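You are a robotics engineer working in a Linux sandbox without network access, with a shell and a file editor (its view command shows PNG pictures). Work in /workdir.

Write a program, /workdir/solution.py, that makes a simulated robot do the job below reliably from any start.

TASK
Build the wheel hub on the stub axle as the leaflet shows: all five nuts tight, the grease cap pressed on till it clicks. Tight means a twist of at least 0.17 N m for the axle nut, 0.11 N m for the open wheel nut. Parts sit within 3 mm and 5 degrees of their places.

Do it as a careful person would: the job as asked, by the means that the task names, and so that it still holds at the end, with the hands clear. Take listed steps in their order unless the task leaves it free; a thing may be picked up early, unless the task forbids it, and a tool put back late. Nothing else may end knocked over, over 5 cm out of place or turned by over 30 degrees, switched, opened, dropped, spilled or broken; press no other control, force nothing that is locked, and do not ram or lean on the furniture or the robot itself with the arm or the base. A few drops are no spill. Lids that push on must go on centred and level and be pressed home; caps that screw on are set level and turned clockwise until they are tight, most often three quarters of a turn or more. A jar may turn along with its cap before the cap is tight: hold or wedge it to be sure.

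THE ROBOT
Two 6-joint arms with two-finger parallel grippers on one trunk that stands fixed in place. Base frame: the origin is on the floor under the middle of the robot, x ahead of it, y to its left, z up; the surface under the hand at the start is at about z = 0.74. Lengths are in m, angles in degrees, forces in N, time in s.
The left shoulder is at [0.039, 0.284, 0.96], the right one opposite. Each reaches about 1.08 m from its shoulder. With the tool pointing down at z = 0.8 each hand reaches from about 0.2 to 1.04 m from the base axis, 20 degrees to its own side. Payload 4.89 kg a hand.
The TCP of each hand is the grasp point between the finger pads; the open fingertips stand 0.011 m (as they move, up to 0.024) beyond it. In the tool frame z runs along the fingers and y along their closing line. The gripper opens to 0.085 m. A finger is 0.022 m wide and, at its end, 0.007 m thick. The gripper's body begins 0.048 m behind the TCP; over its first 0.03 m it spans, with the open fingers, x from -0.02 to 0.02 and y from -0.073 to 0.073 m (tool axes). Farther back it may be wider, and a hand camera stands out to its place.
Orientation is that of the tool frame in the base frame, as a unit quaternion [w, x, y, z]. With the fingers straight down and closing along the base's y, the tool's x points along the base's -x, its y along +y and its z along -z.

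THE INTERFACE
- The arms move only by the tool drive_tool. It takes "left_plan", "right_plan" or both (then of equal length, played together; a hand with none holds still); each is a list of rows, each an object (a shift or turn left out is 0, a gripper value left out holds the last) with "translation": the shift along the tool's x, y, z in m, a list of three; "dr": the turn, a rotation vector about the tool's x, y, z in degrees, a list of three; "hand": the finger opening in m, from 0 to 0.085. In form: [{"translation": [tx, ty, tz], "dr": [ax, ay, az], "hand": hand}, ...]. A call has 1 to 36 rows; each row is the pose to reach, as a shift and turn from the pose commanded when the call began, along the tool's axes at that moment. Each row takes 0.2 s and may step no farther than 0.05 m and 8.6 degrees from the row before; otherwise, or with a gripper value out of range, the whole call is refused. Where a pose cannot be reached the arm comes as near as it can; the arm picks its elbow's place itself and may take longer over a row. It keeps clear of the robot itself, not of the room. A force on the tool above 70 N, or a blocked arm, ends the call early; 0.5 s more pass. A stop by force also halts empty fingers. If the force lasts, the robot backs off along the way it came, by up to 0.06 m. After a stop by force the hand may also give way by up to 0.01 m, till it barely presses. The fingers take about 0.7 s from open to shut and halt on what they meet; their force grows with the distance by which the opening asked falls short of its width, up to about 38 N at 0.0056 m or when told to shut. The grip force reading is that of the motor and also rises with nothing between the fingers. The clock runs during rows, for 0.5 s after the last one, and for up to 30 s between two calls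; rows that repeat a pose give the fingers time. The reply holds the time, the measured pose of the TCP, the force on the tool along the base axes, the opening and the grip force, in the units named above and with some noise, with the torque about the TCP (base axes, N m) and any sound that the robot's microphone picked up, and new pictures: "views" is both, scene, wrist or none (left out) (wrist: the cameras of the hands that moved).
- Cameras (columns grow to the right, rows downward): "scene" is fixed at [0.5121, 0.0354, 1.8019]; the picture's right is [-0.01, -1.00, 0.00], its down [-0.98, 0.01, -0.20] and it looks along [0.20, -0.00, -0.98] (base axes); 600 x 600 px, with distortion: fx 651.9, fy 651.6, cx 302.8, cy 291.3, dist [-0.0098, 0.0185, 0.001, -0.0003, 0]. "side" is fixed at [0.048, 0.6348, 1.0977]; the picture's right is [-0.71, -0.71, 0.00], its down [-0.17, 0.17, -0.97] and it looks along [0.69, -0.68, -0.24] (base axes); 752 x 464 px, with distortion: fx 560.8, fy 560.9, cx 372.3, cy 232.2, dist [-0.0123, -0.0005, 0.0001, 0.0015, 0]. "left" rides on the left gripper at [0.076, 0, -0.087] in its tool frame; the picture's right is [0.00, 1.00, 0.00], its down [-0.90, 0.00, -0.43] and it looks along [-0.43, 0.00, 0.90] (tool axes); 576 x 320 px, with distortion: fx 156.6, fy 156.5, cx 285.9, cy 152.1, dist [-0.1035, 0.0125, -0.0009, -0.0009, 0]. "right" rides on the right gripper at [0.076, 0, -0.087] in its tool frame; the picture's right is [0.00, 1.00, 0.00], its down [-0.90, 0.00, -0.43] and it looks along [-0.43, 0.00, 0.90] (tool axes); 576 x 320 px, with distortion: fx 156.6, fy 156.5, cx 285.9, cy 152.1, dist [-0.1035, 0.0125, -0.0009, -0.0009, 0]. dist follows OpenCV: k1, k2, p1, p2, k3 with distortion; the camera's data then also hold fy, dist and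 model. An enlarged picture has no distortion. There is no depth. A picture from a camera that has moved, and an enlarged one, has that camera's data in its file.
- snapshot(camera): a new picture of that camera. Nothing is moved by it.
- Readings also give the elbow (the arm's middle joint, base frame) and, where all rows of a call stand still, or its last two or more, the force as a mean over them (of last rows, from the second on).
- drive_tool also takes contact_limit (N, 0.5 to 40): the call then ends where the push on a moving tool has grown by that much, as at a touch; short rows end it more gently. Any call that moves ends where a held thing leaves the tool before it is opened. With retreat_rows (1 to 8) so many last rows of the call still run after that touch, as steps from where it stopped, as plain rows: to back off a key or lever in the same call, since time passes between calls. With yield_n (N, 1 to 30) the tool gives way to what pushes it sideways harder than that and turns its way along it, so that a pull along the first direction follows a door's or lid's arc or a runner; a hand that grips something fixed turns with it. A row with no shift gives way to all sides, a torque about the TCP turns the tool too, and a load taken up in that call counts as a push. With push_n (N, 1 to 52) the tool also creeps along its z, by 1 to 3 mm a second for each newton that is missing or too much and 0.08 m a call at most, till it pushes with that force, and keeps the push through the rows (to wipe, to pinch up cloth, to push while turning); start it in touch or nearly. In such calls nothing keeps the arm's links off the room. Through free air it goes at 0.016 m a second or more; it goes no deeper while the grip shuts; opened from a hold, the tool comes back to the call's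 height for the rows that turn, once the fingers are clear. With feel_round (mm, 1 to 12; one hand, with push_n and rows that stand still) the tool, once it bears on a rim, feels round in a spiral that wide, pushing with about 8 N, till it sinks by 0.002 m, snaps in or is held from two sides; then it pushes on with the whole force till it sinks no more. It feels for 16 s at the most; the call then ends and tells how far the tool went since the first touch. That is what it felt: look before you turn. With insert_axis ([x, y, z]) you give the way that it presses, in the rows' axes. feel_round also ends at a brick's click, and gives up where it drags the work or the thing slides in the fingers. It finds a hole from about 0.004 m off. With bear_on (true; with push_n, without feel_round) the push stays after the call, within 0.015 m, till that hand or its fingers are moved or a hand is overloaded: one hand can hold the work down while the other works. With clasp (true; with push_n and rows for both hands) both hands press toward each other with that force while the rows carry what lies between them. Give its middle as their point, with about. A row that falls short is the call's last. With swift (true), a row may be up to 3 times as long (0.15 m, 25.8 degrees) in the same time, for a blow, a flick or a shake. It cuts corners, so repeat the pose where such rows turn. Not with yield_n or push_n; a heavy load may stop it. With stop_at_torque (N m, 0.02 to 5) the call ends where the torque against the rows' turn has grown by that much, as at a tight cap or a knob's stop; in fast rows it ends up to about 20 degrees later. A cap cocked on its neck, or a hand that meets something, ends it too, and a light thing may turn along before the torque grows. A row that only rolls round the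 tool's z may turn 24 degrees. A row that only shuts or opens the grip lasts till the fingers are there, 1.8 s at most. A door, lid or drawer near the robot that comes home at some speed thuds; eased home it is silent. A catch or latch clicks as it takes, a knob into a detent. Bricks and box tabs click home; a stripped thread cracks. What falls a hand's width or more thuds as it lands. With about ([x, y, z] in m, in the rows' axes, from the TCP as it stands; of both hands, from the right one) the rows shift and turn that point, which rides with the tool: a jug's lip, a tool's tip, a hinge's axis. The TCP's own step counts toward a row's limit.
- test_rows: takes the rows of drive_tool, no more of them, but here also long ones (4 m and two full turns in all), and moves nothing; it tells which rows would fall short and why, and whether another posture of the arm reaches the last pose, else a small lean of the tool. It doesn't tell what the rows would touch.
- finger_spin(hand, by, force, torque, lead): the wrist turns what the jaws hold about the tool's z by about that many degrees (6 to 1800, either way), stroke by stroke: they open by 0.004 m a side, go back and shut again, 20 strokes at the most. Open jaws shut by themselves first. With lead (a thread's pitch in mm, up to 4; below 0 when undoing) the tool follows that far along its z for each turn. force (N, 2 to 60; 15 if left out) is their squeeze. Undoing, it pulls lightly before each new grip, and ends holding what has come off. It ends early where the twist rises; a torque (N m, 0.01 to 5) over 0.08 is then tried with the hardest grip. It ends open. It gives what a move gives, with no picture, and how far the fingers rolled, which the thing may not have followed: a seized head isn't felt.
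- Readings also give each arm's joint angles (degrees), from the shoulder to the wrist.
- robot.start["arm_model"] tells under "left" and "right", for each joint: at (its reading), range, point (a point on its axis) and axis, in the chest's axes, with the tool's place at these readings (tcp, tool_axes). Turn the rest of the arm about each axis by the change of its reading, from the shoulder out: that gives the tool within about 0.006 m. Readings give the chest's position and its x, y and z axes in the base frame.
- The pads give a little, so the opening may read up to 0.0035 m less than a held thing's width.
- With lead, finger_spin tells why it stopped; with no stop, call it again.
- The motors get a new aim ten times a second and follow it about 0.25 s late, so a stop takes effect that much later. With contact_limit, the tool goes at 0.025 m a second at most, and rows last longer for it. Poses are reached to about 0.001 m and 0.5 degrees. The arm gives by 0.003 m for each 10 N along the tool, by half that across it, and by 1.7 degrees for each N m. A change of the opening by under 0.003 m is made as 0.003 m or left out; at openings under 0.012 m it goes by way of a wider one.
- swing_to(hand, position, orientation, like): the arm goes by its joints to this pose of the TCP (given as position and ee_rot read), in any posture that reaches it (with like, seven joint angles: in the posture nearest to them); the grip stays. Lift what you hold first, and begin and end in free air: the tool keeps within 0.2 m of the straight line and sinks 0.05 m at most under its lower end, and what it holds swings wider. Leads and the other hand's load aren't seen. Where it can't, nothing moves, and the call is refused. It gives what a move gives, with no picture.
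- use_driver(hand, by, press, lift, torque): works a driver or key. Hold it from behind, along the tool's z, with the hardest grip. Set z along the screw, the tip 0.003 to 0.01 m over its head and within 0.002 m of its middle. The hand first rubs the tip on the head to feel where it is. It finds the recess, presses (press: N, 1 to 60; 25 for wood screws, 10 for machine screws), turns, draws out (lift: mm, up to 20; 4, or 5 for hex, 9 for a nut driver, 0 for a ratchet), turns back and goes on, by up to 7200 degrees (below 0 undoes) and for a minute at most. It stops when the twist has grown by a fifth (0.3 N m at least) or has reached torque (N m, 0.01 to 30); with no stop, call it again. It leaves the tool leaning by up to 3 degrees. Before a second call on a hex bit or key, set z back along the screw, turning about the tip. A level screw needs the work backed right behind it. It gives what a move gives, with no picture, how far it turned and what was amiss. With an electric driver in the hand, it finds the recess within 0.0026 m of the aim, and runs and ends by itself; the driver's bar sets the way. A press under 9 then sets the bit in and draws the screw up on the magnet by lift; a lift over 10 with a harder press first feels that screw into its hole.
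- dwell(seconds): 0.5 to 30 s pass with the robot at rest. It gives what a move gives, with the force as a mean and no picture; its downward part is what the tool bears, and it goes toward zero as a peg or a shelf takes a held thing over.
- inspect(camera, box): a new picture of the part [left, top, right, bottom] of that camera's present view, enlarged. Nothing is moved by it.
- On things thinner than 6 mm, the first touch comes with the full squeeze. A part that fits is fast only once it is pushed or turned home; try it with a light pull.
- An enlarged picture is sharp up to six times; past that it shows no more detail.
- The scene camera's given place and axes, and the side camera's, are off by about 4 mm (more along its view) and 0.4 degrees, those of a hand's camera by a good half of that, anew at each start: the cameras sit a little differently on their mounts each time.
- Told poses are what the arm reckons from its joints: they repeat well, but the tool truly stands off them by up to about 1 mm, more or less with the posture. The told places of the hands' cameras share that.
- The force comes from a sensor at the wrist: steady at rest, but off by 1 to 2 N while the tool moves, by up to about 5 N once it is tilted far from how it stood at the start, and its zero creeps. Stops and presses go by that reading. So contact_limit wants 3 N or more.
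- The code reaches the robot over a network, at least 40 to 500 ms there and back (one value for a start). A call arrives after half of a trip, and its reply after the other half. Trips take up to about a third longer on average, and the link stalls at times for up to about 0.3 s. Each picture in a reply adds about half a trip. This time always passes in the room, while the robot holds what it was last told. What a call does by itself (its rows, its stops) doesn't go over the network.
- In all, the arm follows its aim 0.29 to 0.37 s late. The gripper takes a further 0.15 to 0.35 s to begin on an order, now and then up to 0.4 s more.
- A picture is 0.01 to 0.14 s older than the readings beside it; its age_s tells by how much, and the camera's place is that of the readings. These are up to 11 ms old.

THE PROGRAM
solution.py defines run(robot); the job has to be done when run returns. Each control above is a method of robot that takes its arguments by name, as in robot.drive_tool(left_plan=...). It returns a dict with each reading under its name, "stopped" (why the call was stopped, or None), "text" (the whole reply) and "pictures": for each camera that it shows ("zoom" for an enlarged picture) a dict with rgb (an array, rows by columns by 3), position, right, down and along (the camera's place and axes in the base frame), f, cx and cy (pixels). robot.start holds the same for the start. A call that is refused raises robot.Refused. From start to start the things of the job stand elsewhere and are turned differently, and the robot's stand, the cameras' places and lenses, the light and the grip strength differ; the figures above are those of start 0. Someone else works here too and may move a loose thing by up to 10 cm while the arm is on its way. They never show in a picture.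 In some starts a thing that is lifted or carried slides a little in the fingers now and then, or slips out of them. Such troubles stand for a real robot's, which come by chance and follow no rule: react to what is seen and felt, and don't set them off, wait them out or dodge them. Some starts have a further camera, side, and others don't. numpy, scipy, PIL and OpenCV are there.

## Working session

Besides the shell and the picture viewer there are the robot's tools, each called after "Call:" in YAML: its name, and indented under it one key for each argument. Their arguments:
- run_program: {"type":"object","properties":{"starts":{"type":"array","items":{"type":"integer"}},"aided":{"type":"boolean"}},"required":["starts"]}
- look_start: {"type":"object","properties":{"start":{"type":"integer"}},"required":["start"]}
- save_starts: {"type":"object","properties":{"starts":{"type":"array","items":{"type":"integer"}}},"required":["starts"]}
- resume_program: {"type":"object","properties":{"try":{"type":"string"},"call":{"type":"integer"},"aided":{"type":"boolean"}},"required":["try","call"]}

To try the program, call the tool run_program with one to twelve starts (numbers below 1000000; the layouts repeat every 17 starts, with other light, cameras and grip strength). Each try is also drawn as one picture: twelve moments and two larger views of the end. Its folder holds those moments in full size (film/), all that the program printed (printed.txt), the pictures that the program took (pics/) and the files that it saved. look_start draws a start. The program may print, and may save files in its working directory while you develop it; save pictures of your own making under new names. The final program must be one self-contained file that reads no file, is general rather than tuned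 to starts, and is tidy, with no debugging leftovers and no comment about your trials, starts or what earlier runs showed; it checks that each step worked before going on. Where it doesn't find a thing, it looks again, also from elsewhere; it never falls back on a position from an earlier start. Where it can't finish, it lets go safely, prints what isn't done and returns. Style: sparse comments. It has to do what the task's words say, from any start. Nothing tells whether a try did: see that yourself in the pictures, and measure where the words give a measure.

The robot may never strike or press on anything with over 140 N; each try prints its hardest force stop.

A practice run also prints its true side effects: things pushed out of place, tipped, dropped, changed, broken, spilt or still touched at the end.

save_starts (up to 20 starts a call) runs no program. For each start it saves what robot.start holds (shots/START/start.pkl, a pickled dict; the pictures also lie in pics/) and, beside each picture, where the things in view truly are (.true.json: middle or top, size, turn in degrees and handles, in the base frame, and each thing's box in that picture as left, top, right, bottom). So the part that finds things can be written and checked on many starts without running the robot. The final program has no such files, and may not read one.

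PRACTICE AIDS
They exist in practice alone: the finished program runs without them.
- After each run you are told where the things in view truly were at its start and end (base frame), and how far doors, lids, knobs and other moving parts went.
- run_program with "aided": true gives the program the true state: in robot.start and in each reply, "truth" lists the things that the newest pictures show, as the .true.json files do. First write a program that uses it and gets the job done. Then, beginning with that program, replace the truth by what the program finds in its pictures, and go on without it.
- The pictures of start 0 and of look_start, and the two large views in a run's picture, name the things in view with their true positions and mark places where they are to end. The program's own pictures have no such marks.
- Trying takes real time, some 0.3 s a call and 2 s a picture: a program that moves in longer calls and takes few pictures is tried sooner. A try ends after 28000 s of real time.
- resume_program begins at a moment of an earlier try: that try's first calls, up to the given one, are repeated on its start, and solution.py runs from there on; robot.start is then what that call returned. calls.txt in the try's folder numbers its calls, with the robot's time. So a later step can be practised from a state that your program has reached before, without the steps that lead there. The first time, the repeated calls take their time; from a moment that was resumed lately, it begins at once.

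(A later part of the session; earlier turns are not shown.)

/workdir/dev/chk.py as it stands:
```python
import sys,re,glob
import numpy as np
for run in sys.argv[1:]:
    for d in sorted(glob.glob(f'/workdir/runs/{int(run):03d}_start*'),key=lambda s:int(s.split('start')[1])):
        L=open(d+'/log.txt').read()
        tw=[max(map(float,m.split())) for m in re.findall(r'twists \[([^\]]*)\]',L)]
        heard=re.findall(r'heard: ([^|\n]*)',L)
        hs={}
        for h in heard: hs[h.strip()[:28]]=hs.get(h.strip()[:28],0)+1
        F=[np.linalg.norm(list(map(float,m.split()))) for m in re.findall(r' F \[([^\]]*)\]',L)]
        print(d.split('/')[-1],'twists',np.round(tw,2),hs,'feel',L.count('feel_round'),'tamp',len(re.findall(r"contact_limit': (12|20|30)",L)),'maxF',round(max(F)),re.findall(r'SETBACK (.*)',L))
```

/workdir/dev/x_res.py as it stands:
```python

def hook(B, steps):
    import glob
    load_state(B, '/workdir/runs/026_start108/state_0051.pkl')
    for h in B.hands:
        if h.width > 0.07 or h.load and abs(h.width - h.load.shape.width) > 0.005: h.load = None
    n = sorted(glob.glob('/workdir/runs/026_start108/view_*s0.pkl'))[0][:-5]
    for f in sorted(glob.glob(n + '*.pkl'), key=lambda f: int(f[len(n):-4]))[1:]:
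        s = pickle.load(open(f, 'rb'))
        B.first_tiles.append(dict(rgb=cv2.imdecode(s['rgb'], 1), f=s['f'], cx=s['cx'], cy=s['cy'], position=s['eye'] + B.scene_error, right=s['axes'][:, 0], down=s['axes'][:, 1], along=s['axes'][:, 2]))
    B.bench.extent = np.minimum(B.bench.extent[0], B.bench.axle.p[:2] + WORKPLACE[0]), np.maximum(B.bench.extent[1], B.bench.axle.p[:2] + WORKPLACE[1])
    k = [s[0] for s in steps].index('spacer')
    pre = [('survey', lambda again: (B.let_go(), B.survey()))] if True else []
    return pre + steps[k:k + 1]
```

```bash
cd /workdir && python3 dev/chk.py 33 | cut -c1-220; python3 dev/margins.py 33 30 31 | cut -c1-220
```

```text
033_start147 twists [0.28 0.32 0.31 0.31 0.33] {'snap': 1} feel 0 tamp 0 maxF 24 []
033_start148 twists [0.25 0.27 0.32 0.33 0.34 0.4 ] {'snap': 1, 'thud': 1} feel 0 tamp 0 maxF 34 ['the wheel nut slipped out of the fingers']
033_start149 twists [0.32 0.32 0.28 0.35 0.3 ] {'snap': 1} feel 0 tamp 1 maxF 24 ['the axle nut is not where it was seen', 'the wheel nut slipped out of the fingers']
033_start150 twists [0.3  0.3  0.37 0.29 0.29] {'snap': 1} feel 0 tamp 0 maxF 24 []
033_start151 twists [0.29 0.37 0.35 0.28 0.38] {'snap': 1} feel 0 tamp 1 maxF 14 []
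033_start152 twists [0.27 0.28 0.34 0.31 0.31 0.36] {'snap': 1} feel 0 tamp 1 maxF 24 ['the wheel nut is not where it was seen']
033_start153 twists [0.27 0.27 0.4  0.37 0.32 0.39] {'snap': 1} feel 0 tamp 0 maxF 24 ['the bearing slipped out of the fingers']
033_start154 twists [0.28 0.35 0.4  0.32 0.34] {'snap': 1} feel 0 tamp 1 maxF 24 []
033_start155 twists [0.31 0.38 0.32 0.36 0.33] {'snap': 1} feel 0 tamp 1 maxF 24 []
033_start156 twists [0.28 0.35 0.35 0.33 0.37] {'snap': 1} feel 0 tamp 1 maxF 24 []
033_start157 twists [0.32 0.3  0.32 0.4  0.31 0.32] {'snap': 1} feel 0 tamp 0 maxF 14 ['the bearing slipped out of the fingers']
033_start158 twists [0.3  0.36 0.24 0.29 0.34] {'snap': 1} feel 0 tamp 1 maxF 24 []
-z axle nut 119 -5.86(31:131) -5.80(30:116) -5.77(33:157) -5.71(31:123) -5.67(30:122) -5.61(30:121) -5.49(30:113) med -1.16
-z grease cap 36 -2.49(30:117) -2.36(31:123) -2.16(30:113) -1.78(33:155) -1.66(33:149) -1.60(30:122) -1.52(30:116) med -1.09
-z hub 36 -1.09(31:123) -1.01(31:124) -0.88(33:149) -0.84(30:117) -0.83(30:119) -0.81(30:122) -0.79(31:125) med -0.61
-z washer 36 -1.60(30:113) -1.25(31:134) -1.15(31:128) -1.08(30:117) -1.07(30:120) -1.06(33:152) -0.98(33:151) med -0.81
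-z wheel nut 432 -5.37(30:122) -5.31(31:123) -5.28(31:123) -5.18(33:148) -5.15(30:113) -5.09(31:131) -5.07(33:154) med -0.79
axle 72 0.82(31:132) 0.86(30:115) 0.87(33:147) 0.87(33:149) 0.87(33:149) 0.88(30:117) 0.88(30:119) med 0.96
large hub 130 0.78(33:154) 0.78(33:154) 0.78(33:154) 0.78(33:154) 0.79(31:128) 0.79(31:128) 0.79(31:128) med 0.83
large leaflet 36 0.92(33:149) 0.93(31:123) 0.94(31:132) 0.94(33:155) 0.96(30:120) 0.96(31:129) 0.97(33:148) med 1.0
large stub axle 36 0.80(31:132) 0.80(33:147) 0.80(33:149) 0.81(30:115) 0.84(31:130) 0.85(30:113) 0.86(31:134) med 0.91
load axle nut 36 0.95(30:117) 0.95(31:131) 0.95(31:132) 0.95(33:148) 0.96(30:119) 0.96(31:125) 0.96(33:151) med 0.98
load grease cap 39 0.77(31:124) 0.77(31:124) 0.78(33:153) 0.78(33:153) 0.79(31:125) 0.79(31:125) 0.81(30:112) med 0.83
load hub 39 0.79(31:132) 0.79(31:132) 0.79(33:156) 0.79(33:156) 0.80(30:120) 0.80(30:120) 0.81(33:154) med 0.86
load inner bearing 36 0.95(30:119) 0.95(30:121) 0.95(31:124) 0.95(31:127) 0.95(31:131) 0.95(33:158) 0.96(30:112) med 0.97
load outer bearing 36 0.93(30:117) 0.94(30:119) 0.96(30:112) 0.96(30:114) 0.96(30:120) 0.96(31:131) 0.96(33:151) med 0.98
load spacer 36 0.90(30:118) 0.90(31:134) 0.91(30:111) 0.91(30:112) 0.91(31:124) 0.91(31:130) 0.92(30:119) med 0.93
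load washer 36 0.89(30:112) 0.89(31:131) 0.89(31:132) 0.89(33:148) 0.89(33:150) 0.90(30:119) 0.91(30:114) med 0.94
load wheel nut 144 0.88(30:117) 0.89(30:114) 0.89(30:121) 0.89(33:155) 0.90(30:121) 0.90(31:124) 0.90(33:158) med 0.98
look axle nut 52 0.11(33:149) 0.94(31:124) 0.94(33:152) 0.94(33:158) 0.95(30:119) 0.95(30:122) 0.95(31:123) med 0.99
look bearing 102 0.12(31:131) 0.88(33:152) 0.89(31:123) 0.89(31:132) 0.91(33:147) 0.91(33:149) 0.92(30:116) med 0.96
look grease cap 63 0.74(30:112) 0.74(31:129) 0.84(31:125) 0.86(30:118) 0.86(30:120) 0.86(31:130) 0.86(33:150) med 0.88
look hub 36 0.82(30:112) 0.82(30:119) 0.85(30:121) 0.85(33:156) 0.86(30:115) 0.86(30:120) 0.86(31:124) med 0.88
look spacer 47 0.81(30:113) 0.84(31:130) 0.87(33:147) 0.88(33:149) 0.92(31:132) 0.92(33:147) 0.93(30:115) med 0.95
look washer 43 0.88(30:117) 0.89(30:117) 0.89(30:119) 0.89(33:151) 0.89(33:152) 0.95(31:133) 0.95(33:151) med 0.98
look wheel nut 268 0.15(31:123) 0.23(33:152) 0.85(30:119) 0.85(31:123) 0.86(33:148) 0.86(33:152) 0.88(30:116) med 0.95
mount 79 0.84(33:152) 0.84(33:152) 0.86(33:152) 0.87(33:152) 0.90(30:117) 0.91(30:117) 0.91(30:117) med 1.0
scene 36 0.78(31:132) 0.81(33:149) 0.82(30:115) 0.85(30:113) 0.85(31:130) 0.85(33:147) 0.86(31:134) med 0.9
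spindle axle nut 123 0.24(33:149) 0.33(33:149) 0.39(31:132) 0.41(31:132) 0.81(30:117) 0.81(33:152) 0.84(31:127) med 0.94
spindle grease cap 36 0.94(30:111) 0.94(30:117) 0.94(31:127) 0.94(33:147) 0.95(30:119) 0.95(30:120) 0.95(31:123) med 0.95
spindle hub 36 0.82(30:119) 0.83(33:152) 0.83(33:156) 0.84(30:115) 0.85(30:117) 0.85(31:124) 0.86(30:120) med 0.88
spindle washer 36 0.87(31:133) 0.89(30:115) 0.89(33:156) 0.90(30:113) 0.90(31:127) 0.90(31:130) 0.90(33:148) med 0.92
spindle wheel nut 470 0.25(30:117) 0.28(30:116) 0.28(31:126) 0.29(30:117) 0.29(31:130) 0.29(33:152) 0.30(30:117) med 0.94
stud 144 0.83(30:120) 0.85(33:147) 0.87(33:155) 0.87(33:155) 0.88(30:112) 0.88(30:119) 0.88(33:158) med 0.97
```

Call:
run_program:
  starts: [159,160,161,162,163,164,165,166,167,168,169,170]

```text
start 159: the program ran to its end; ended at 1605 s after 475 calls; force stops 0; side effects: none; picture: runs/034_start159/film.png
truly, at the start (base frame, m): sealed bearing middle [0.668, 0.014, 0.747], turned 1.0 degrees; sealed bearing middle [0.785, -0.069, 0.747], turned -174.0 degrees; spacer tube middle [0.935, 0.234, 0.751], turned -112.0 degrees; wheel hub middle [0.728, 0.318, 0.766], turned -158.0 degrees; thrust washer middle [0.676, -0.171, 0.759], turned -70.0 degrees; axle nut middle [0.847, -0.026, 0.747], turned -108.0 degrees; grease cap middle [0.919, -0.1, 0.756], turned 97.0 degrees; open wheel nut middle [0.985, 0.041, 0.749], turned 129.0 degrees; open wheel nut middle [0.88, 0.038, 0.749], turned -22.0 degrees; open wheel nut middle [0.92, 0.011, 0.749], turned 15.0 degrees; open wheel nut middle [0.701, 0.153, 0.749], turned -168.0 degrees; washer peg middle [0.676, -0.171, 0.751], turned -70.0 degrees
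truly, at the end (base frame, m): sealed bearing middle [0.82, 0.15, 0.787], turned 9.0 degrees; sealed bearing middle [0.82, 0.15, 0.823], turned -171.0 degrees; spacer tube middle [0.82, 0.15, 0.805], turned -117.0 degrees; wheel hub middle [0.82, 0.15, 0.806], turned 180.0 degrees; thrust washer middle [0.821, 0.15, 0.832], turned -23.0 degrees; axle nut middle [0.82, 0.15, 0.84], turned -84.0 degrees; grease cap middle [0.82, 0.15, 0.84], turned 117.0 degrees; open wheel nut middle [0.87, 0.1, 0.813], turned 107.0 degrees; open wheel nut middle [0.87, 0.199, 0.813], turned 16.0 degrees; open wheel nut middle [0.771, 0.2, 0.813], turned -15.0 degrees; open wheel nut middle [0.771, 0.101, 0.813], turned -104.0 degrees

start 160: the program ran to its end; ended at 1420 s after 385 calls; force stops 0; side effects: none; picture: runs/034_start160/film.png
truly, at the start (base frame, m): sealed bearing middle [0.815, 0.211, 0.747], turned 76.0 degrees; sealed bearing middle [0.748, -0.088, 0.747], turned 128.0 degrees; spacer tube middle [0.712, -0.222, 0.751], turned 111.0 degrees; wheel hub middle [0.65, 0.344, 0.766], turned 88.0 degrees; thrust washer middle [0.613, -0.275, 0.759], turned -101.0 degrees; axle nut middle [0.854, 0.052, 0.747], turned -109.0 degrees; grease cap middle [0.926, -0.259, 0.756], turned 87.0 degrees; open wheel nut middle [0.747, 0.196, 0.749], turned 72.0 degrees; open wheel nut middle [0.548, -0.065, 0.749], turned 148.0 degrees; open wheel nut middle [0.587, -0.018, 0.749], turned 59.0 degrees; open wheel nut middle [0.621, -0.171, 0.749], turned 29.0 degrees; washer peg middle [0.613, -0.275, 0.751], turned -101.0 degrees
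truly, at the end (base frame, m): sealed bearing middle [0.72, 0.1, 0.787], turned 69.0 degrees; sealed bearing middle [0.72, 0.1, 0.823], turned 125.0 degrees; spacer tube middle [0.72, 0.1, 0.805], turned 122.0 degrees; wheel hub middle [0.72, 0.1, 0.806], turned 90.0 degrees; thrust washer middle [0.721, 0.1, 0.832], turned -112.0 degrees; axle nut middle [0.72, 0.1, 0.84], turned -136.0 degrees; grease cap middle [0.72, 0.1, 0.84], turned 91.0 degrees; open wheel nut middle [0.67, 0.05, 0.813], turned -164.0 degrees; open wheel nut middle [0.67, 0.149, 0.813], turned 107.0 degrees; open wheel nut middle [0.769, 0.149, 0.813], turned 136.0 degrees; open wheel nut middle [0.769, 0.05, 0.813], turned 47.0 degrees

start 161: the program ran to its end; ended at 1540 s after 460 calls; force stops 0; side effects: none; picture: runs/034_start161/film.png
truly, at the start (base frame, m): sealed bearing middle [0.653, -0.013, 0.747], turned 37.0 degrees; sealed bearing middle [0.923, 0.186, 0.747], turned 43.0 degrees; spacer tube middle [0.864, 0.075, 0.751], turned 177.0 degrees; wheel hub middle [0.726, 0.403, 0.766], turned -78.0 degrees; thrust washer middle [0.673, -0.112, 0.759], turned -99.0 degrees; axle nut middle [0.761, 0.058, 0.747], turned 5.0 degrees; grease cap middle [0.945, -0.17, 0.756], turned 33.0 degrees; open wheel nut middle [1.008, 0.214, 0.749], turned 87.0 degrees; open wheel nut middle [0.775, 0.139, 0.749], turned -130.0 degrees; open wheel nut middle [0.927, 0.313, 0.749], turned 153.0 degrees; open wheel nut middle [0.977, 0.105, 0.749], turned 46.0 degrees; washer peg middle [0.673, -0.112, 0.751], turned -99.0 degrees
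truly, at the end (base frame, m): sealed bearing middle [0.82, 0.25, 0.787], turned 53.0 degrees; sealed bearing middle [0.82, 0.25, 0.823], turned 39.0 degrees; spacer tube middle [0.82, 0.25, 0.805], turned -177.0 degrees; wheel hub middle [0.82, 0.25, 0.806], turned -90.0 degrees; thrust washer middle [0.821, 0.25, 0.832], turned -94.0 degrees; axle nut middle [0.82, 0.25, 0.84], turned 1.0 degrees; grease cap middle [0.82, 0.25, 0.84], turned 71.0 degrees; open wheel nut middle [0.87, 0.2, 0.813], turned 106.0 degrees; open wheel nut middle [0.771, 0.2, 0.813], turned -44.0 degrees; open wheel nut middle [0.87, 0.299, 0.813], turned -164.0 degrees; open wheel nut middle [0.771, 0.299, 0.813], turned -14.0 degrees
Looking again: the wheel nut is not where it was seen.

start 162: the program ran to its end; ended at 1220 s after 808 calls; force stops 0; side effects: none; picture: runs/034_start162/film.png
truly, at the start (base frame, m): sealed bearing middle [0.651, -0.113, 0.747], turned -54.0 degrees; sealed bearing middle [0.729, -0.059, 0.747], turned -85.0 degrees; spacer tube middle [0.828, 0.056, 0.751], turned -89.0 degrees; wheel hub middle [0.685, 0.317, 0.766], turned 175.0 degrees; thrust washer middle [0.748, -0.144, 0.759], turned -94.0 degrees; axle nut middle [0.62, 0.187, 0.747], turned 118.0 degrees; grease cap middle [0.815, -0.063, 0.756], turned 174.0 degrees; open wheel nut middle [0.61, 0.075, 0.749], turned -161.0 degrees; open wheel nut middle [0.613, 0.128, 0.749], turned -143.0 degrees; open wheel nut middle [0.764, -0.278, 0.749], turned 92.0 degrees; open wheel nut middle [0.628, -0.193, 0.749], turned -43.0 degrees; washer peg middle [0.748, -0.144, 0.751], turned -94.0 degrees
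truly, at the end (base frame, m): sealed bearing middle [0.72, 0.1, 0.787], turned -40.0 degrees; sealed bearing middle [0.72, 0.1, 0.823], turned -62.0 degrees; spacer tube middle [0.72, 0.1, 0.805], turned -105.0 degrees; wheel hub middle [0.72, 0.1, 0.806], turned 180.0 degrees; thrust washer middle [0.728, -0.031, 0.757], turned -75.0 degrees; axle nut middle [0.62, 0.187, 0.747], turned 118.0 degrees; grease cap middle [0.815, -0.063, 0.756], turned 174.0 degrees; open wheel nut middle [0.564, 0.06, 0.749], turned -170.0 degrees; open wheel nut middle [0.564, 0.15, 0.749], turned -150.0 degrees; open wheel nut middle [0.764, -0.278, 0.749], turned 92.0 degrees; open wheel nut middle [0.628, -0.193, 0.749], turned -43.0 degrees
Looking again: the washer slipped out of the fingers.
Looking again: the washer is not where it was seen.
Looking again: the washer is not where it was seen.
Looking again: the washer is not where it was seen.
Looking again: the washer is not where it was seen.
Looking again: the washer is not where it was seen.
Looking again: the washer is not where it was seen.
Looking again: the washer is not where it was seen.
Looking again: the washer is not where it was seen.
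Not done: washer, axle nut, grease cap, wheel nut 1, wheel nut 2, wheel nut 3, wheel nut 4, turning the hub as the leaflet shows (the washer is not where it was seen).

start 163: the program ran to its end; ended at 1436 s after 368 calls; force stops 0; side effects: none; picture: runs/034_start163/film.png
truly, at the start (base frame, m): sealed bearing middle [0.899, -0.13, 0.747], turned 52.0 degrees; sealed bearing middle [0.791, 0.081, 0.747], turned -62.0 degrees; spacer tube middle [0.606, 0.304, 0.751], turned -5.0 degrees; wheel hub middle [0.796, 0.452, 0.766], turned -175.0 degrees; thrust washer middle [0.573, -0.133, 0.759], turned -128.0 degrees; axle nut middle [0.662, 0.011, 0.747], turned -158.0 degrees; grease cap middle [0.981, -0.013, 0.756], turned 20.0 degrees; open wheel nut middle [0.566, 0.239, 0.749], turned 55.0 degrees; open wheel nut middle [0.63, 0.117, 0.749], turned -103.0 degrees; open wheel nut middle [0.674, 0.076, 0.749], turned -21.0 degrees; open wheel nut middle [0.671, -0.087, 0.749], turned 63.0 degrees; washer peg middle [0.573, -0.133, 0.751], turned -128.0 degrees
truly, at the end (base frame, m): sealed bearing middle [0.72, 0.25, 0.823], turned 70.0 degrees; sealed bearing middle [0.72, 0.25, 0.787], turned -57.0 degrees; spacer tube middle [0.72, 0.25, 0.805], turned -12.0 degrees; wheel hub middle [0.721, 0.25, 0.806], turned -180.0 degrees; thrust washer middle [0.72, 0.249, 0.832], turned -101.0 degrees; axle nut middle [0.72, 0.25, 0.84], turned 171.0 degrees; grease cap middle [0.721, 0.25, 0.84], turned 7.0 degrees; open wheel nut middle [0.671, 0.299, 0.813], turned 46.0 degrees; open wheel nut middle [0.77, 0.299, 0.813], turned -43.0 degrees; open wheel nut middle [0.77, 0.2, 0.813], turned -74.0 degrees; open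 wheel nut middle [0.671, 0.2, 0.813], turned 137.0 degrees

start 164: the program ran to its end; ended at 1612 s after 490 calls; force stops 0; side effects: none; picture: runs/034_start164/film.png
truly, at the start (base frame, m): sealed bearing middle [0.838, -0.256, 0.747], turned 176.0 degrees; sealed bearing middle [0.654, 0.043, 0.747], turned -109.0 degrees; spacer tube middle [1.025, -0.146, 0.751], turned 54.0 degrees; wheel hub middle [0.817, 0.223, 0.766], turned 65.0 degrees; thrust washer middle [0.657, -0.28, 0.759], turned -122.0 degrees; axle nut middle [0.717, -0.126, 0.747], turned 104.0 degrees; grease cap middle [0.676, -0.033, 0.756], turned 88.0 degrees; open wheel nut middle [0.808, -0.051, 0.749], turned -108.0 degrees; open wheel nut middle [0.89, -0.12, 0.749], turned 41.0 degrees; open wheel nut middle [0.901, -0.221, 0.749], turned 12.0 degrees; open wheel nut middle [0.589, -0.211, 0.749], turned -97.0 degrees; washer peg middle [0.657, -0.28, 0.751], turned -122.0 degrees
truly, at the end (base frame, m): sealed bearing middle [0.77, 0.1, 0.823], turned -180.0 degrees; sealed bearing middle [0.77, 0.1, 0.787], turned -106.0 degrees; spacer tube middle [0.77, 0.099, 0.805], turned 76.0 degrees; wheel hub middle [0.77, 0.1, 0.806], turned 90.0 degrees; thrust washer middle [0.77, 0.099, 0.831], turned -122.0 degrees; axle nut middle [0.77, 0.1, 0.84], turned 89.0 degrees; grease cap middle [0.77, 0.1, 0.84], turned 147.0 degrees; open wheel nut middle [0.82, 0.149, 0.813], turned -44.0 degrees; open wheel nut middle [0.721, 0.149, 0.813], turned 45.0 degrees; open wheel nut middle [0.819, 0.05, 0.813], turned -13.0 degrees; open wheel nut middle [0.72, 0.05, 0.813], turned -43.0 degrees
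Looking again: the fingers did not close squarely on the axle nut.
Looking again: the wheel nut slipped out of the fingers.

start 165: the program ran to its end; ended at 1510 s after 379 calls; force stops 0; side effects: none; picture: runs/034_start165/film.png
truly, at the start (base frame, m): sealed bearing middle [0.914, 0.24, 0.747], turned 113.0 degrees; sealed bearing middle [0.776, 0.006, 0.747], turned -105.0 degrees; spacer tube middle [0.613, 0.292, 0.751], turned 38.0 degrees; wheel hub middle [0.832, 0.393, 0.766], turned -171.0 degrees; thrust washer middle [0.768, -0.079, 0.759], turned -89.0 degrees; axle nut middle [0.686, -0.057, 0.747], turned -97.0 degrees; grease cap middle [0.797, -0.222, 0.756], turned 100.0 degrees; open wheel nut middle [0.846, 0.083, 0.749], turned -134.0 degrees; open wheel nut middle [0.683, 0.038, 0.749], turned -118.0 degrees; open wheel nut middle [0.624, 0.1, 0.749], turned -149.0 degrees; open wheel nut middle [0.903, -0.119, 0.749], turned -113.0 degrees; washer peg middle [0.768, -0.079, 0.751], turned -89.0 degrees
truly, at the end (base frame, m): sealed bearing middle [0.77, 0.2, 0.787], turned 115.0 degrees; sealed bearing middle [0.77, 0.2, 0.823], turned -97.0 degrees; spacer tube middle [0.77, 0.2, 0.805], turned 28.0 degrees; wheel hub middle [0.77, 0.2, 0.806], turned -180.0 degrees; thrust washer middle [0.77, 0.199, 0.832], turned -11.0 degrees; axle nut middle [0.77, 0.2, 0.84], turned -128.0 degrees; grease cap middle [0.77, 0.2, 0.84], turned 123.0 degrees; open wheel nut middle [0.721, 0.249, 0.813], turned 46.0 degrees; open wheel nut middle [0.82, 0.25, 0.813], turned -44.0 degrees; open wheel nut middle [0.721, 0.15, 0.813], turned -103.0 degrees; open wheel nut middle [0.82, 0.151, 0.813], turned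 -74.0 degrees

start 166: the program ran to its end; ended at 1893 s after 532 calls; force stops 0; side effects: none; picture: runs/034_start166/film.png
truly, at the start (base frame, m): sealed bearing middle [0.567, -0.028, 0.747], turned 81.0 degrees; sealed bearing middle [0.887, -0.04, 0.747], turned 99.0 degrees; spacer tube middle [0.835, 0.132, 0.751], turned -117.0 degrees; wheel hub middle [0.602, 0.153, 0.766], turned 122.0 degrees; thrust washer middle [0.568, -0.15, 0.759], turned -83.0 degrees; axle nut middle [0.76, 0.014, 0.747], turned -14.0 degrees; grease cap middle [0.72, -0.3, 0.756], turned -134.0 degrees; open wheel nut middle [0.685, -0.162, 0.749], turned -122.0 degrees; open wheel nut middle [0.862, 0.056, 0.749], turned -92.0 degrees; open wheel nut middle [0.639, -0.018, 0.749], turned 102.0 degrees; open wheel nut middle [0.851, -0.138, 0.749], turned 19.0 degrees; washer peg middle [0.568, -0.15, 0.751], turned -83.0 degrees
truly, at the end (base frame, m): sealed bearing middle [0.72, 0.15, 0.787], turned 96.0 degrees; sealed bearing middle [0.72, 0.15, 0.823], turned 100.0 degrees; spacer tube middle [0.72, 0.149, 0.805], turned -106.0 degrees; wheel hub middle [0.72, 0.149, 0.806], turned 90.0 degrees; thrust washer middle [0.72, 0.149, 0.831], turned -34.0 degrees; axle nut middle [0.72, 0.15, 0.84], turned -32.0 degrees; grease cap middle [0.72, 0.149, 0.84], turned -103.0 degrees; open wheel nut middle [0.769, 0.199, 0.813], turned -45.0 degrees; open wheel nut middle [0.67, 0.199, 0.813], turned -134.0 degrees; open wheel nut middle [0.671, 0.1, 0.813], turned -163.0 degrees; open wheel nut middle [0.77, 0.1, 0.813], turned 106.0 degrees
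Looking again: the bearing slipped out of the fingers.
Looking again: the grease cap is not where it was seen.
Looking again: the wheel nut slipped out of the fingers.
Looking again: the wheel nut slipped out of the fingers.

start 167: the program ran to its end; ended at 1634 s after 491 calls; force stops 0; side effects: none; picture: runs/034_start167/film.png
truly, at the start (base frame, m): sealed bearing middle [0.787, -0.142, 0.747], turned -62.0 degrees; sealed bearing middle [0.897, 0.046, 0.747], turned -113.0 degrees; spacer tube middle [0.899, 0.193, 0.751], turned 132.0 degrees; wheel hub middle [0.849, 0.46, 0.766], turned -57.0 degrees; thrust washer middle [0.655, -0.176, 0.759], turned -82.0 degrees; axle nut middle [0.745, -0.244, 0.747], turned 139.0 degrees; grease cap middle [0.717, 0.029, 0.756], turned 5.0 degrees; open wheel nut middle [0.9, -0.25, 0.749], turned -90.0 degrees; open wheel nut middle [0.678, 0.229, 0.749], turned -151.0 degrees; open wheel nut middle [0.703, -0.105, 0.749], turned -28.0 degrees; open wheel nut middle [0.851, -0.063, 0.749], turned 174.0 degrees; washer peg middle [0.655, -0.176, 0.751], turned -82.0 degrees
truly, at the end (base frame, m): sealed bearing middle [0.77, 0.15, 0.823], turned -50.0 degrees; sealed bearing middle [0.77, 0.15, 0.787], turned -130.0 degrees; spacer tube middle [0.77, 0.15, 0.805], turned 126.0 degrees; wheel hub middle [0.77, 0.15, 0.806], turned -90.0 degrees; thrust washer middle [0.77, 0.15, 0.832], turned -24.0 degrees; axle nut middle [0.77, 0.15, 0.84], turned 159.0 degrees; grease cap middle [0.77, 0.15, 0.84], turned 24.0 degrees; open wheel nut middle [0.82, 0.101, 0.813], turned -133.0 degrees; open wheel nut middle [0.819, 0.2, 0.813], turned -103.0 degrees; open wheel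 nut middle [0.721, 0.1, 0.813], turned 76.0 degrees; open wheel nut middle [0.72, 0.199, 0.813], turned 166.0 degrees
Looking again: the bearing slipped out of the fingers.

start 168: the program ran to its end; ended at 1619 s after 459 calls; force stops 0; side effects: none; picture: runs/034_start168/film.png
truly, at the start (base frame, m): sealed bearing middle [0.737, -0.095, 0.747], turned -13.0 degrees; sealed bearing middle [0.629, -0.081, 0.747], turned 3.0 degrees; spacer tube middle [0.726, -0.337, 0.751], turned 112.0 degrees; wheel hub middle [0.668, 0.229, 0.766], turned 24.0 degrees; thrust washer middle [0.651, -0.259, 0.759], turned -87.0 degrees; axle nut middle [0.535, -0.116, 0.747], turned -17.0 degrees; grease cap middle [0.886, -0.155, 0.756], turned -102.0 degrees; open wheel nut middle [0.768, -0.16, 0.749], turned 39.0 degrees; open wheel nut middle [0.62, -0.33, 0.749], turned -43.0 degrees; open wheel nut middle [0.552, -0.352, 0.749], turned -134.0 degrees; open wheel nut middle [0.796, -0.269, 0.749], turned -81.0 degrees
truly, at the end (base frame, m): sealed bearing middle [0.72, 0.05, 0.787], turned -5.0 degrees; sealed bearing middle [0.72, 0.05, 0.823], turned -25.0 degrees; spacer tube middle [0.72, 0.05, 0.805], turned 118.0 degrees; wheel hub middle [0.72, 0.05, 0.806], turned 0.0 degrees; thrust washer middle [0.721, 0.049, 0.832], turned -112.0 degrees; axle nut middle [0.72, 0.05, 0.84], turned -24.0 degrees; grease cap middle [0.72, 0.05, 0.84], turned -140.0 degrees; open wheel nut middle [0.67, 0.0, 0.813], turned 136.0 degrees; open wheel nut middle [0.67, 0.099, 0.813], turned -134.0 degrees; open wheel nut middle [0.769, 0.099, 0.813], turned -105.0 degrees; open wheel nut middle [0.769, 0.0, 0.813], turned -74.0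 degrees
Looking again: the grease cap is not where it was seen.

start 169: the program ran to its end; ended at 1632 s after 436 calls; force stops 0; side effects: none; picture: runs/034_start169/film.png
truly, at the start (base frame, m): sealed bearing middle [0.702, 0.138, 0.747], turned 37.0 degrees; sealed bearing middle [1.0, -0.069, 0.747], turned 96.0 degrees; spacer tube middle [0.75, 0.206, 0.751], turned 96.0 degrees; wheel hub middle [0.899, 0.395, 0.766], turned -114.0 degrees; thrust washer middle [0.758, -0.196, 0.759], turned -72.0 degrees; axle nut middle [0.81, -0.038, 0.747], turned 177.0 degrees; grease cap middle [0.866, -0.243, 0.756], turned -42.0 degrees; open wheel nut middle [0.734, -0.281, 0.749], turned 78.0 degrees; open wheel nut middle [0.701, -0.025, 0.749], turned -101.0 degrees; open wheel nut middle [0.988, 0.01, 0.749], turned -12.0 degrees; open wheel nut middle [0.907, -0.088, 0.749], turned -18.0 degrees; washer peg middle [0.758, -0.196, 0.751], turned -72.0 degrees
truly, at the end (base frame, m): sealed bearing middle [0.82, 0.1, 0.787], turned 32.0 degrees; sealed bearing middle [0.82, 0.1, 0.823], turned 98.0 degrees; spacer tube middle [0.82, 0.1, 0.805], turned 73.0 degrees; wheel hub middle [0.82, 0.1, 0.806], turned -90.0 degrees; thrust washer middle [0.82, 0.1, 0.832], turned -24.0 degrees; axle nut middle [0.82, 0.1, 0.84], turned -139.0 degrees; grease cap middle [0.82, 0.1, 0.84], turned -35.0 degrees; open wheel nut middle [0.77, 0.05, 0.813], turned 136.0 degrees; open wheel nut middle [0.87, 0.149, 0.813], turned -44.0 degrees; open wheel nut middle [0.869, 0.05, 0.813], turned -14.0 degrees; open wheel nut middle [0.771, 0.149, 0.813], turned -14.0 degrees
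Looking again: the fingers did not close squarely on the spacer.

start 170: the program ran to its end; ended at 1651 s after 426 calls; force stops 0; side effects: none; picture: runs/034_start170/film.png
truly, at the start (base frame, m): sealed bearing middle [0.645, -0.131, 0.747], turned -77.0 degrees; sealed bearing middle [0.553, -0.16, 0.747], turned 85.0 degrees; spacer tube middle [0.641, -0.058, 0.751], turned 158.0 degrees; wheel hub middle [0.659, 0.341, 0.766], turned -17.0 degrees; thrust washer middle [0.675, -0.215, 0.759], turned -114.0 degrees; axle nut middle [0.764, -0.02, 0.747], turned -126.0 degrees; grease cap middle [0.857, -0.003, 0.756], turned 91.0 degrees; open wheel nut middle [0.732, -0.076, 0.749], turned 72.0 degrees; open wheel nut middle [0.793, 0.194, 0.749], turned -164.0 degrees; open wheel nut middle [0.651, 0.006, 0.749], turned -173.0 degrees; open wheel nut middle [0.774, -0.18, 0.749], turned 67.0 degrees; washer peg middle [0.675, -0.215, 0.751], turned -114.0 degrees
truly, at the end (base frame, m): sealed bearing middle [0.72, 0.1, 0.787], turned -65.0 degrees; sealed bearing middle [0.72, 0.1, 0.823], turned 108.0 degrees; spacer tube middle [0.72, 0.1, 0.805], turned 176.0 degrees; wheel hub middle [0.72, 0.1, 0.806], turned 0.0 degrees; thrust washer middle [0.721, 0.1, 0.832], turned -30.0 degrees; axle nut middle [0.72, 0.1, 0.84], turned -144.0 degrees; grease cap middle [0.72, 0.1, 0.84], turned 107.0 degrees; open wheel nut middle [0.77, 0.149, 0.813], turned 136.0 degrees; open wheel nut middle [0.671, 0.05, 0.813], turned -43.0 degrees; open wheel nut middle [0.671, 0.149, 0.813], turned 165.0 degrees; open wheel nut middle [0.77, 0.05, 0.813], turned 47.0 degrees
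```

```bash
cd /workdir && grep -n "SETBACK\|stock\|look \|=====" runs/034_start162/log.txt | cut -c1-260 | sed -n '20,60p'; grep -n -B8 -m1 "SETBACK" runs/034_start162/log.txt | cut -c1-220; cat dev/dm.py dev/off.py dev/mkres.py; ls runs/034_start162 | grep -c view; ls runs/034_start162/film
```

```text
160:    stock grease cap(816,-64,740 0.91) peg(749,-146,740 0.84) wheel nut(628,-195,740 0.95) wheel nut(563,148,740 0.94) wheel nut(766,-281,740 0.94) axle nut(619,186,740 0.92) wheel nut(564,58,740 0.92)
166:    stock grease cap(816,-64,740 0.91) peg(749,-146,740 0.84) wheel nut(628,-195,740 0.95) wheel nut(563,148,740 0.94) wheel nut(766,-281,740 0.94) axle nut(619,186,740 0.92) wheel nut(564,58,740 0.92)
167:    stock grease cap(816,-64,740 0.91) peg(749,-146,740 0.84) wheel nut(628,-195,740 0.95) wheel nut(563,148,740 0.94) wheel nut(766,-281,740 0.94) axle nut(619,186,740 0.92) wheel nut(564,58,740 0.92)
168:    stock grease cap(816,-64,740 0.91) peg(749,-146,740 0.84) wheel nut(628,-195,740 0.95) wheel nut(563,148,740 0.94) wheel nut(766,-281,740 0.94) axle nut(619,186,740 0.92) wheel nut(564,58,740 0.92) washer(748,-146,748 0.46)
169:    stock grease cap(816,-64,740 0.91) peg(749,-146,740 0.84) wheel nut(628,-195,740 0.95) wheel nut(563,148,740 0.94) wheel nut(766,-281,740 0.94) axle nut(619,186,740 0.92) wheel nut(564,58,740 0.92) washer(748,-146,748 0.46)
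170:    stock grease cap(816,-64,740 0.91) peg(749,-146,740 0.84) wheel nut(628,-195,740 0.95) wheel nut(563,148,740 0.94) wheel nut(766,-281,740 0.94) axle nut(619,186,740 0.92) wheel nut(564,58,740 0.92) washer(748,-146,748 0.46)
171:    stock grease cap(816,-64,740 0.91) peg(749,-146,740 0.84) wheel nut(628,-195,740 0.95) wheel nut(563,148,740 0.94) wheel nut(766,-281,740 0.94) axle nut(619,186,740 0.92) wheel nut(564,58,740 0.92) washer(850,-60,740 0.54)
173:    stock grease cap(816,-64,740 0.91) peg(749,-146,740 0.84) wheel nut(628,-195,740 0.95) wheel nut(563,148,740 0.94) wheel nut(766,-281,740 0.94) axle nut(619,186,740 0.92) wheel nut(564,58,740 0.92) washer(850,-60,740 0.54)
174:    stock grease cap(816,-64,740 0.91) peg(749,-146,740 0.84) wheel nut(628,-195,740 0.95) wheel nut(563,148,740 0.94) wheel nut(766,-281,740 0.94) axle nut(619,186,740 0.92) wheel nut(564,58,740 0.92) washer(850,-60,740 0.54)
175:    stock grease cap(816,-64,740 0.91) peg(749,-146,740 0.84) wheel nut(628,-195,740 0.95) wheel nut(563,148,740 0.94) wheel nut(766,-281,740 0.94) axle nut(619,186,740 0.92) wheel nut(564,58,740 0.92) washer(850,-60,740 0.54)
176:    stock grease cap(816,-64,740 0.91) peg(749,-146,740 0.84) wheel nut(628,-195,740 0.95) wheel nut(563,148,740 0.94) wheel nut(766,-281,740 0.94) axle nut(619,186,740 0.92) wheel nut(564,58,740 0.92) washer(850,-60,740 0.54)
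178:    stock grease cap(816,-64,740 0.91) peg(749,-146,740 0.84) wheel nut(628,-195,740 0.95) wheel nut(563,148,740 0.94) wheel nut(766,-281,740 0.94) axle nut(619,186,740 0.92) wheel nut(564,58,740 0.92) washer(850,-60,740 0.54)
179:    stock grease cap(816,-64,740 0.91) peg(749,-146,740 0.84) wheel nut(628,-195,740 0.95) wheel nut(563,148,740 0.94) wheel nut(766,-281,740 0.94) axle nut(619,186,740 0.92) wheel nut(564,58,740 0.92) washer(850,-60,740 0.54)
180:    stock grease cap(816,-64,740 0.91) peg(749,-146,740 0.84) wheel nut(628,-195,740 0.95) wheel nut(563,148,740 0.94) wheel nut(766,-281,740 0.94) axle nut(619,186,740 0.92) wheel nut(564,58,740 0.92) washer(850,-60,740 0.54)
181:    stock grease cap(816,-64,740 0.91) peg(749,-146,740 0.84) wheel nut(628,-195,740 0.95) wheel nut(563,148,740 0.94) wheel nut(766,-281,740 0.94) axle nut(619,186,740 0.92) wheel nut(564,58,740 0.92) washer(850,-60,740 0.54)
182:    stock grease cap(816,-64,740 0.91) peg(749,-146,740 0.84) wheel nut(628,-195,740 0.95) wheel nut(563,148,740 0.94) wheel nut(766,-281,740 0.94) axle nut(619,186,740 0.92) wheel nut(564,58,740 0.92) washer(850,-60,740 0.54)
183:    stock grease cap(816,-64,740 0.91) peg(749,-146,740 0.84) wheel nut(628,-195,740 0.95) wheel nut(563,148,740 0.94) wheel nut(766,-281,740 0.94) axle nut(619,186,740 0.92) wheel nut(564,58,740 0.92) washer(850,-60,740 0.54)
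185:    stock grease cap(816,-64,740 0.91) peg(749,-146,740 0.84) wheel nut(628,-195,740 0.95) wheel nut(563,148,740 0.94) wheel nut(766,-281,740 0.94) axle nut(619,186,740 0.92) wheel nut(564,58,740 0.92) washer(850,-60,740 0.54)
186:    stock grease cap(816,-64,740 0.91) peg(749,-146,740 0.84) wheel nut(628,-195,740 0.95) wheel nut(563,148,740 0.94) wheel nut(766,-281,740 0.94) axle nut(619,186,740 0.92) wheel nut(564,58,740 0.92) washer(850,-60,740 0.54)
187:    stock grease cap(816,-64,740 0.91) peg(749,-146,740 0.84) wheel nut(628,-195,740 0.95) wheel nut(563,148,740 0.94) wheel nut(766,-281,740 0.94) axle nut(619,186,740 0.92) wheel nut(564,58,740 0.92) washer(850,-60,740 0.54)
188:    stock grease cap(816,-64,740 0.91) peg(749,-146,740 0.84) wheel nut(628,-195,740 0.95) wheel nut(563,148,740 0.94) wheel nut(766,-281,740 0.94) axle nut(619,186,740 0.92) wheel nut(564,58,740 0.92) washer(850,-60,740 0.54)
189:    stock grease cap(816,-64,740 0.91) peg(749,-146,740 0.84) wheel nut(628,-195,740 0.95) wheel nut(563,148,740 0.94) wheel nut(766,-281,740 0.94) axle nut(619,186,740 0.92) wheel nut(564,58,740 0.92) washer(850,-60,740 0.54)
190:    stock grease cap(816,-64,740 0.91) peg(749,-146,740 0.84) wheel nut(628,-195,740 0.95) wheel nut(563,148,740 0.94) wheel nut(766,-281,740 0.94) axle nut(619,186,740 0.92) wheel nut(564,58,740 0.92) washer(850,-60,740 0.54)
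192:    stock grease cap(816,-64,740 0.91) peg(749,-146,740 0.84) wheel nut(628,-195,740 0.95) wheel nut(563,148,740 0.94) wheel nut(766,-281,740 0.94) axle nut(619,186,740 0.92) wheel nut(564,58,740 0.92) washer(850,-60,740 0.54)
193:    stock grease cap(816,-64,740 0.91) peg(749,-146,740 0.84) wheel nut(628,-195,740 0.95) wheel nut(563,148,740 0.94) wheel nut(766,-281,740 0.94) axle nut(619,186,740 0.92) wheel nut(564,58,740 0.92) washer(850,-60,740 0.54)
194:    stock grease cap(816,-64,740 0.91) peg(749,-146,740 0.84) wheel nut(628,-195,740 0.95) wheel nut(563,148,740 0.94) wheel nut(766,-281,740 0.94) axle nut(619,186,740 0.92) wheel nut(564,58,740 0.92) washer(850,-60,740 0.54)
195:    stock grease cap(816,-64,740 0.91) peg(749,-146,740 0.84) wheel nut(628,-195,740 0.95) wheel nut(563,148,740 0.94) wheel nut(766,-281,740 0.94) axle nut(619,186,740 0.92) wheel nut(564,58,740 0.92) washer(746,-145,748 0.54)
196:    stock grease cap(816,-64,740 0.91) peg(749,-146,740 0.84) wheel nut(628,-195,740 0.95) wheel nut(563,148,740 0.94) wheel nut(766,-281,740 0.94) axle nut(619,186,740 0.92) wheel nut(564,58,740 0.92) washer(746,-145,748 0.54)
197:    stock grease cap(816,-64,740 0.91) peg(749,-146,740 0.84) wheel nut(628,-195,740 0.95) wheel nut(563,148,740 0.94) wheel nut(766,-281,740 0.94) axle nut(619,186,740 0.92) wheel nut(564,58,740 0.92) washer(746,-145,748 0.54)
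199:    stock grease cap(816,-64,740 0.91) peg(749,-146,740 0.84) wheel nut(628,-195,740 0.95) wheel nut(563,148,740 0.94) wheel nut(766,-281,740 0.94) axle nut(619,186,740 0.92) wheel nut(564,58,740 0.92) washer(746,-145,748 0.54)
200:    stock grease cap(816,-64,740 0.91) peg(749,-146,740 0.84) wheel nut(628,-195,740 0.95) wheel nut(563,148,740 0.94) wheel nut(766,-281,740 0.94) axle nut(619,186,740 0.92) wheel nut(564,58,740 0.92) washer(746,-145,748 0.54)
201:    stock grease cap(816,-64,740 0.91) peg(749,-146,740 0.84) wheel nut(628,-195,740 0.95) wheel nut(563,148,740 0.94) wheel nut(766,-281,740 0.94) axle nut(619,186,740 0.92) wheel nut(564,58,740 0.92) washer(746,-145,748 0.54)
202:    stock grease cap(816,-64,740 0.91) peg(749,-146,740 0.84) wheel nut(628,-195,740 0.95) wheel nut(563,148,740 0.94) wheel nut(766,-281,740 0.94) axle nut(619,186,740 0.92) wheel nut(564,58,740 0.92) washer(746,-145,748 0.54)
203:    stock grease cap(816,-64,740 0.91) peg(749,-146,740 0.84) wheel nut(628,-195,740 0.95) wheel nut(563,148,740 0.94) wheel nut(766,-281,740 0.94) axle nut(619,186,740 0.92) wheel nut(564,58,740 0.92) washer(746,-145,748 0.54)
204:    stock grease cap(816,-64,740 0.91) peg(749,-146,740 0.84) wheel nut(628,-195,740 0.95) wheel nut(563,148,740 0.94) wheel nut(766,-281,740 0.94) axle nut(619,186,740 0.92) wheel nut(564,58,740 0.92) washer(746,-145,748 0.54)
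206:    stock grease cap(816,-64,740 0.91) peg(749,-146,740 0.84) wheel nut(628,-195,740 0.95) wheel nut(563,148,740 0.94) wheel nut(766,-281,740 0.94) axle nut(619,186,740 0.92) wheel nut(564,58,740 0.92) washer(746,-145,748 0.54)
207:    stock grease cap(816,-64,740 0.91) peg(749,-146,740 0.84) wheel nut(628,-195,740 0.95) wheel nut(563,148,740 0.94) wheel nut(766,-281,740 0.94) axle nut(619,186,740 0.92) wheel nut(564,58,740 0.92) washer(746,-145,748 0.54)
208:    stock grease cap(816,-64,740 0.91) peg(749,-146,740 0.84) wheel nut(628,-195,740 0.95) wheel nut(563,148,740 0.94) wheel nut(766,-281,740 0.94) axle nut(619,186,740 0.92) wheel nut(564,58,740 0.92) washer(746,-145,748 0.54)
209:    stock grease cap(816,-64,740 0.91) peg(749,-146,740 0.84) wheel nut(628,-195,740 0.95) wheel nut(563,148,740 0.94) wheel nut(766,-281,740 0.94) axle nut(619,186,740 0.92) wheel nut(564,58,740 0.92) washer(746,-145,748 0.54)
210:    stock grease cap(816,-64,740 0.91) peg(749,-146,740 0.84) wheel nut(628,-195,740 0.95) wheel nut(563,148,740 0.94) wheel nut(766,-281,740 0.94) axle nut(619,186,740 0.92) wheel nut(564,58,740 0.92) washer(746,-145,748 0.54)
211:    stock grease cap(816,-64,740 0.91) peg(749,-146,740 0.84) wheel nut(628,-195,740 0.95) wheel nut(563,148,740 0.94) wheel nut(766,-281,740 0.94) axle nut(619,186,740 0.92) wheel nut(564,58,740 0.92) washer(746,-145,748 0.54)
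148-[158] 336.9 L drive_ n16  {'contact_limit': 8} [ 749.5 -142.   819.7] yaw -89.7 [-8.8  0.1] F [-0.5 -0.4 -0.4] T [ 0.07 -0.06  0.01] w 47.3 g 0.1 
149-    look <washer [ 749.3 -144.2  758.3] yaw -0.0 lean [-0. -0.] m 1.00> -> <washer [ 748.3 -145.   758.1] yaw 0.0 lean [-0. -0.] m 0.98> [0.37, 0.98]
150-[160] 339.0 L drive_ n2 h47 {'contact_limit': 8} [ 747.7 -142.7  819.9] yaw -89.7 [-8.9 -0. ] F [-0.7  0.  -0.3] T [ 0.03 -0.09  0.02] w 47.3 g 0.1 
151-[161] 341.9 L drive_ n10  {'contact_limit': 8} [ 748.1 -142.9  777.7] yaw -90.2 [-8.8  0.1] F [-0.5 -0.4 -0.5] T [ 0.07 -0.07  0.  ] w 47.3 g 0.1 
152-[162] 344.0 L drive_ n1 h0  [ 748.2 -142.9  777.9] yaw -90.2 [-8.9  0. ] F [-0.8 -0.1 -0.1] T [ 0.02 -0.07  0.01] w 33.6 g 26.9 
153-[163] 345.1 L drive_ n1   [ 748.2 -142.9  777.9] yaw -90.2 [-8.9  0. ] F [-0.8 -0.1 -0.1] T [ 0.02 -0.13  0.01] w 33.6 g 26.5 
154-[164] 347.9 L drive_ n9   [ 748.2 -142.8  890. ] yaw -90.2 [-8.9  0. ] F [-0.9  0.1 -0.7] T [ 0.   -0.11 -0.01] w 33.6 g 27.0 
155-[165] 350.4 L drive_ n12   [726.5  39.9 890.5] yaw -34.1 [-4.5 -6.3] F [-0.5 -0.4 -0.4] T [ 0.07 -0.08  0.01] w 0.0 g 22.1 heard: thud | stopped in row 9 (left hand): the held thing left the tool
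156:    SETBACK the washer slipped out of the fingers
import sys,glob; sys.path.insert(0,'/workdir/dev')
from util import *
# dm.py RUN:START:spec ...   spec = a-b | num | text
ims=[]
for arg in sys.argv[1:]:
    r,s,a=arg.split(':'); run=f'/workdir/runs/{int(r):03d}_start{s}'
    allf=sorted(glob.glob(f'{run}/dbg_*.jpg'))
    if a.replace('-','').isdigit():
        lo,hi=(list(map(int,a.split('-')))*2)[:2] if '-' not in a else map(int,a.split('-'))
        fs=[f for f in allf if lo<=int(f.split('dbg_')[1].split('_')[0])<=hi]
    else: fs=sorted(glob.glob(f'{run}/**/*{a}*g',recursive=True))
    ims+=[cv2.imread(f) for f in fs]
ims=[i if i.shape[0]<=320 else cv2.resize(i,None,fx=320/i.shape[0],fy=320/i.shape[0],interpolation=cv2.INTER_AREA) for i in ims]
montage(ims,min(3,len(ims)),'/tmp/a.png')
import sys,time,os,types; sys.path.insert(0,'/workdir/dev')
from util import *
import lib
from lib import *
os.chdir('/tmp')
lib.log=print
class FakeHand(Hand):
    def __init__(s,side,p=(0.6,0,0.9),R=DOWN,w=0.085):
        s.side=side; s.sign=1 if side=='left' else -1; s.base=np.array([0.06,0.42*s.sign,0.96]); s.rest=np.array([0.32,0.55*s.sign,1.0])
        s.aim=Body(None,p,R); s.load=None; s.w=w; s.mount=None
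    @property
    def width(s): return s.w
    @property
    def tool(s): return Body(Gripper(s.w),s.aim.p,s.aim.R)
def state(run,start,n):
    B=Builder.__new__(Builder); B.bench=Bench(); B.hands=B.left,B.right=FakeHand('left'),FakeHand('right'); B.fitter=B.left
    fs=sorted(glob.glob(f'/workdir/runs/{run:03d}_start{start}/state_*.pkl'))
    load_state(B,[f for f in fs if int(f[-8:-4])<=n][-1]); return B
def view(run,start,n): return load_view(f'/workdir/runs/{run:03d}_start{start}/view_{n:04d}.pkl',lib)
import sys
run,start,st,step=sys.argv[1:5]
d=f'/workdir/runs/{int(run):03d}_start{start}'
open('/workdir/dev/x_res.py','w').write(f'''
def hook(B, steps):
    import glob
    load_state(B, '{d}/state_{int(st):04d}.pkl')
    for h in B.hands:
        if h.width > 0.07 or h.load and abs(h.width - h.load.shape.width) > 0.005: h.load = None
    n = sorted(glob.glob('{d}/view_*s0.pkl'))[0][:-5]
    for f in sorted(glob.glob(n + '*.pkl'), key=lambda f: int(f[len(n):-4]))[1:]:
        s = pickle.load(open(f, 'rb'))
        B.first_tiles.append(dict(rgb=cv2.imdecode(s['rgb'], 1), f=s['f'], cx=s['cx'], cy=s['cy'], position=s['eye'] + B.scene_error, right=s['axes'][:, 0], down=s['axes'][:, 1], along=s['axes'][:, 2]))
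    B.bench.extent = np.minimum(B.bench.extent[0], B.bench.axle.p[:2] + WORKPLACE[0]), np.maximum(B.bench.extent[1], B.bench.axle.p[:2] + WORKPLACE[1])
    k = [s[0] for s in steps].index('{step}')
    pre = [('survey', lambda again: (B.let_go(), B.survey()))] if {len(sys.argv) > 5 and 'survey' in sys.argv[5:]} else []
    return pre + steps[k:k + {next((a for a in sys.argv[5:] if a.isdigit()), 99)}]
''')
573
00_0s.png
01_56s.png
02_88s.png
03_125s.png
04_199s.png
05_261s.png
06_379s.png
07_481s.png
08_666s.png
09_933s.png
10_1045s.png
11_1220s.png
```

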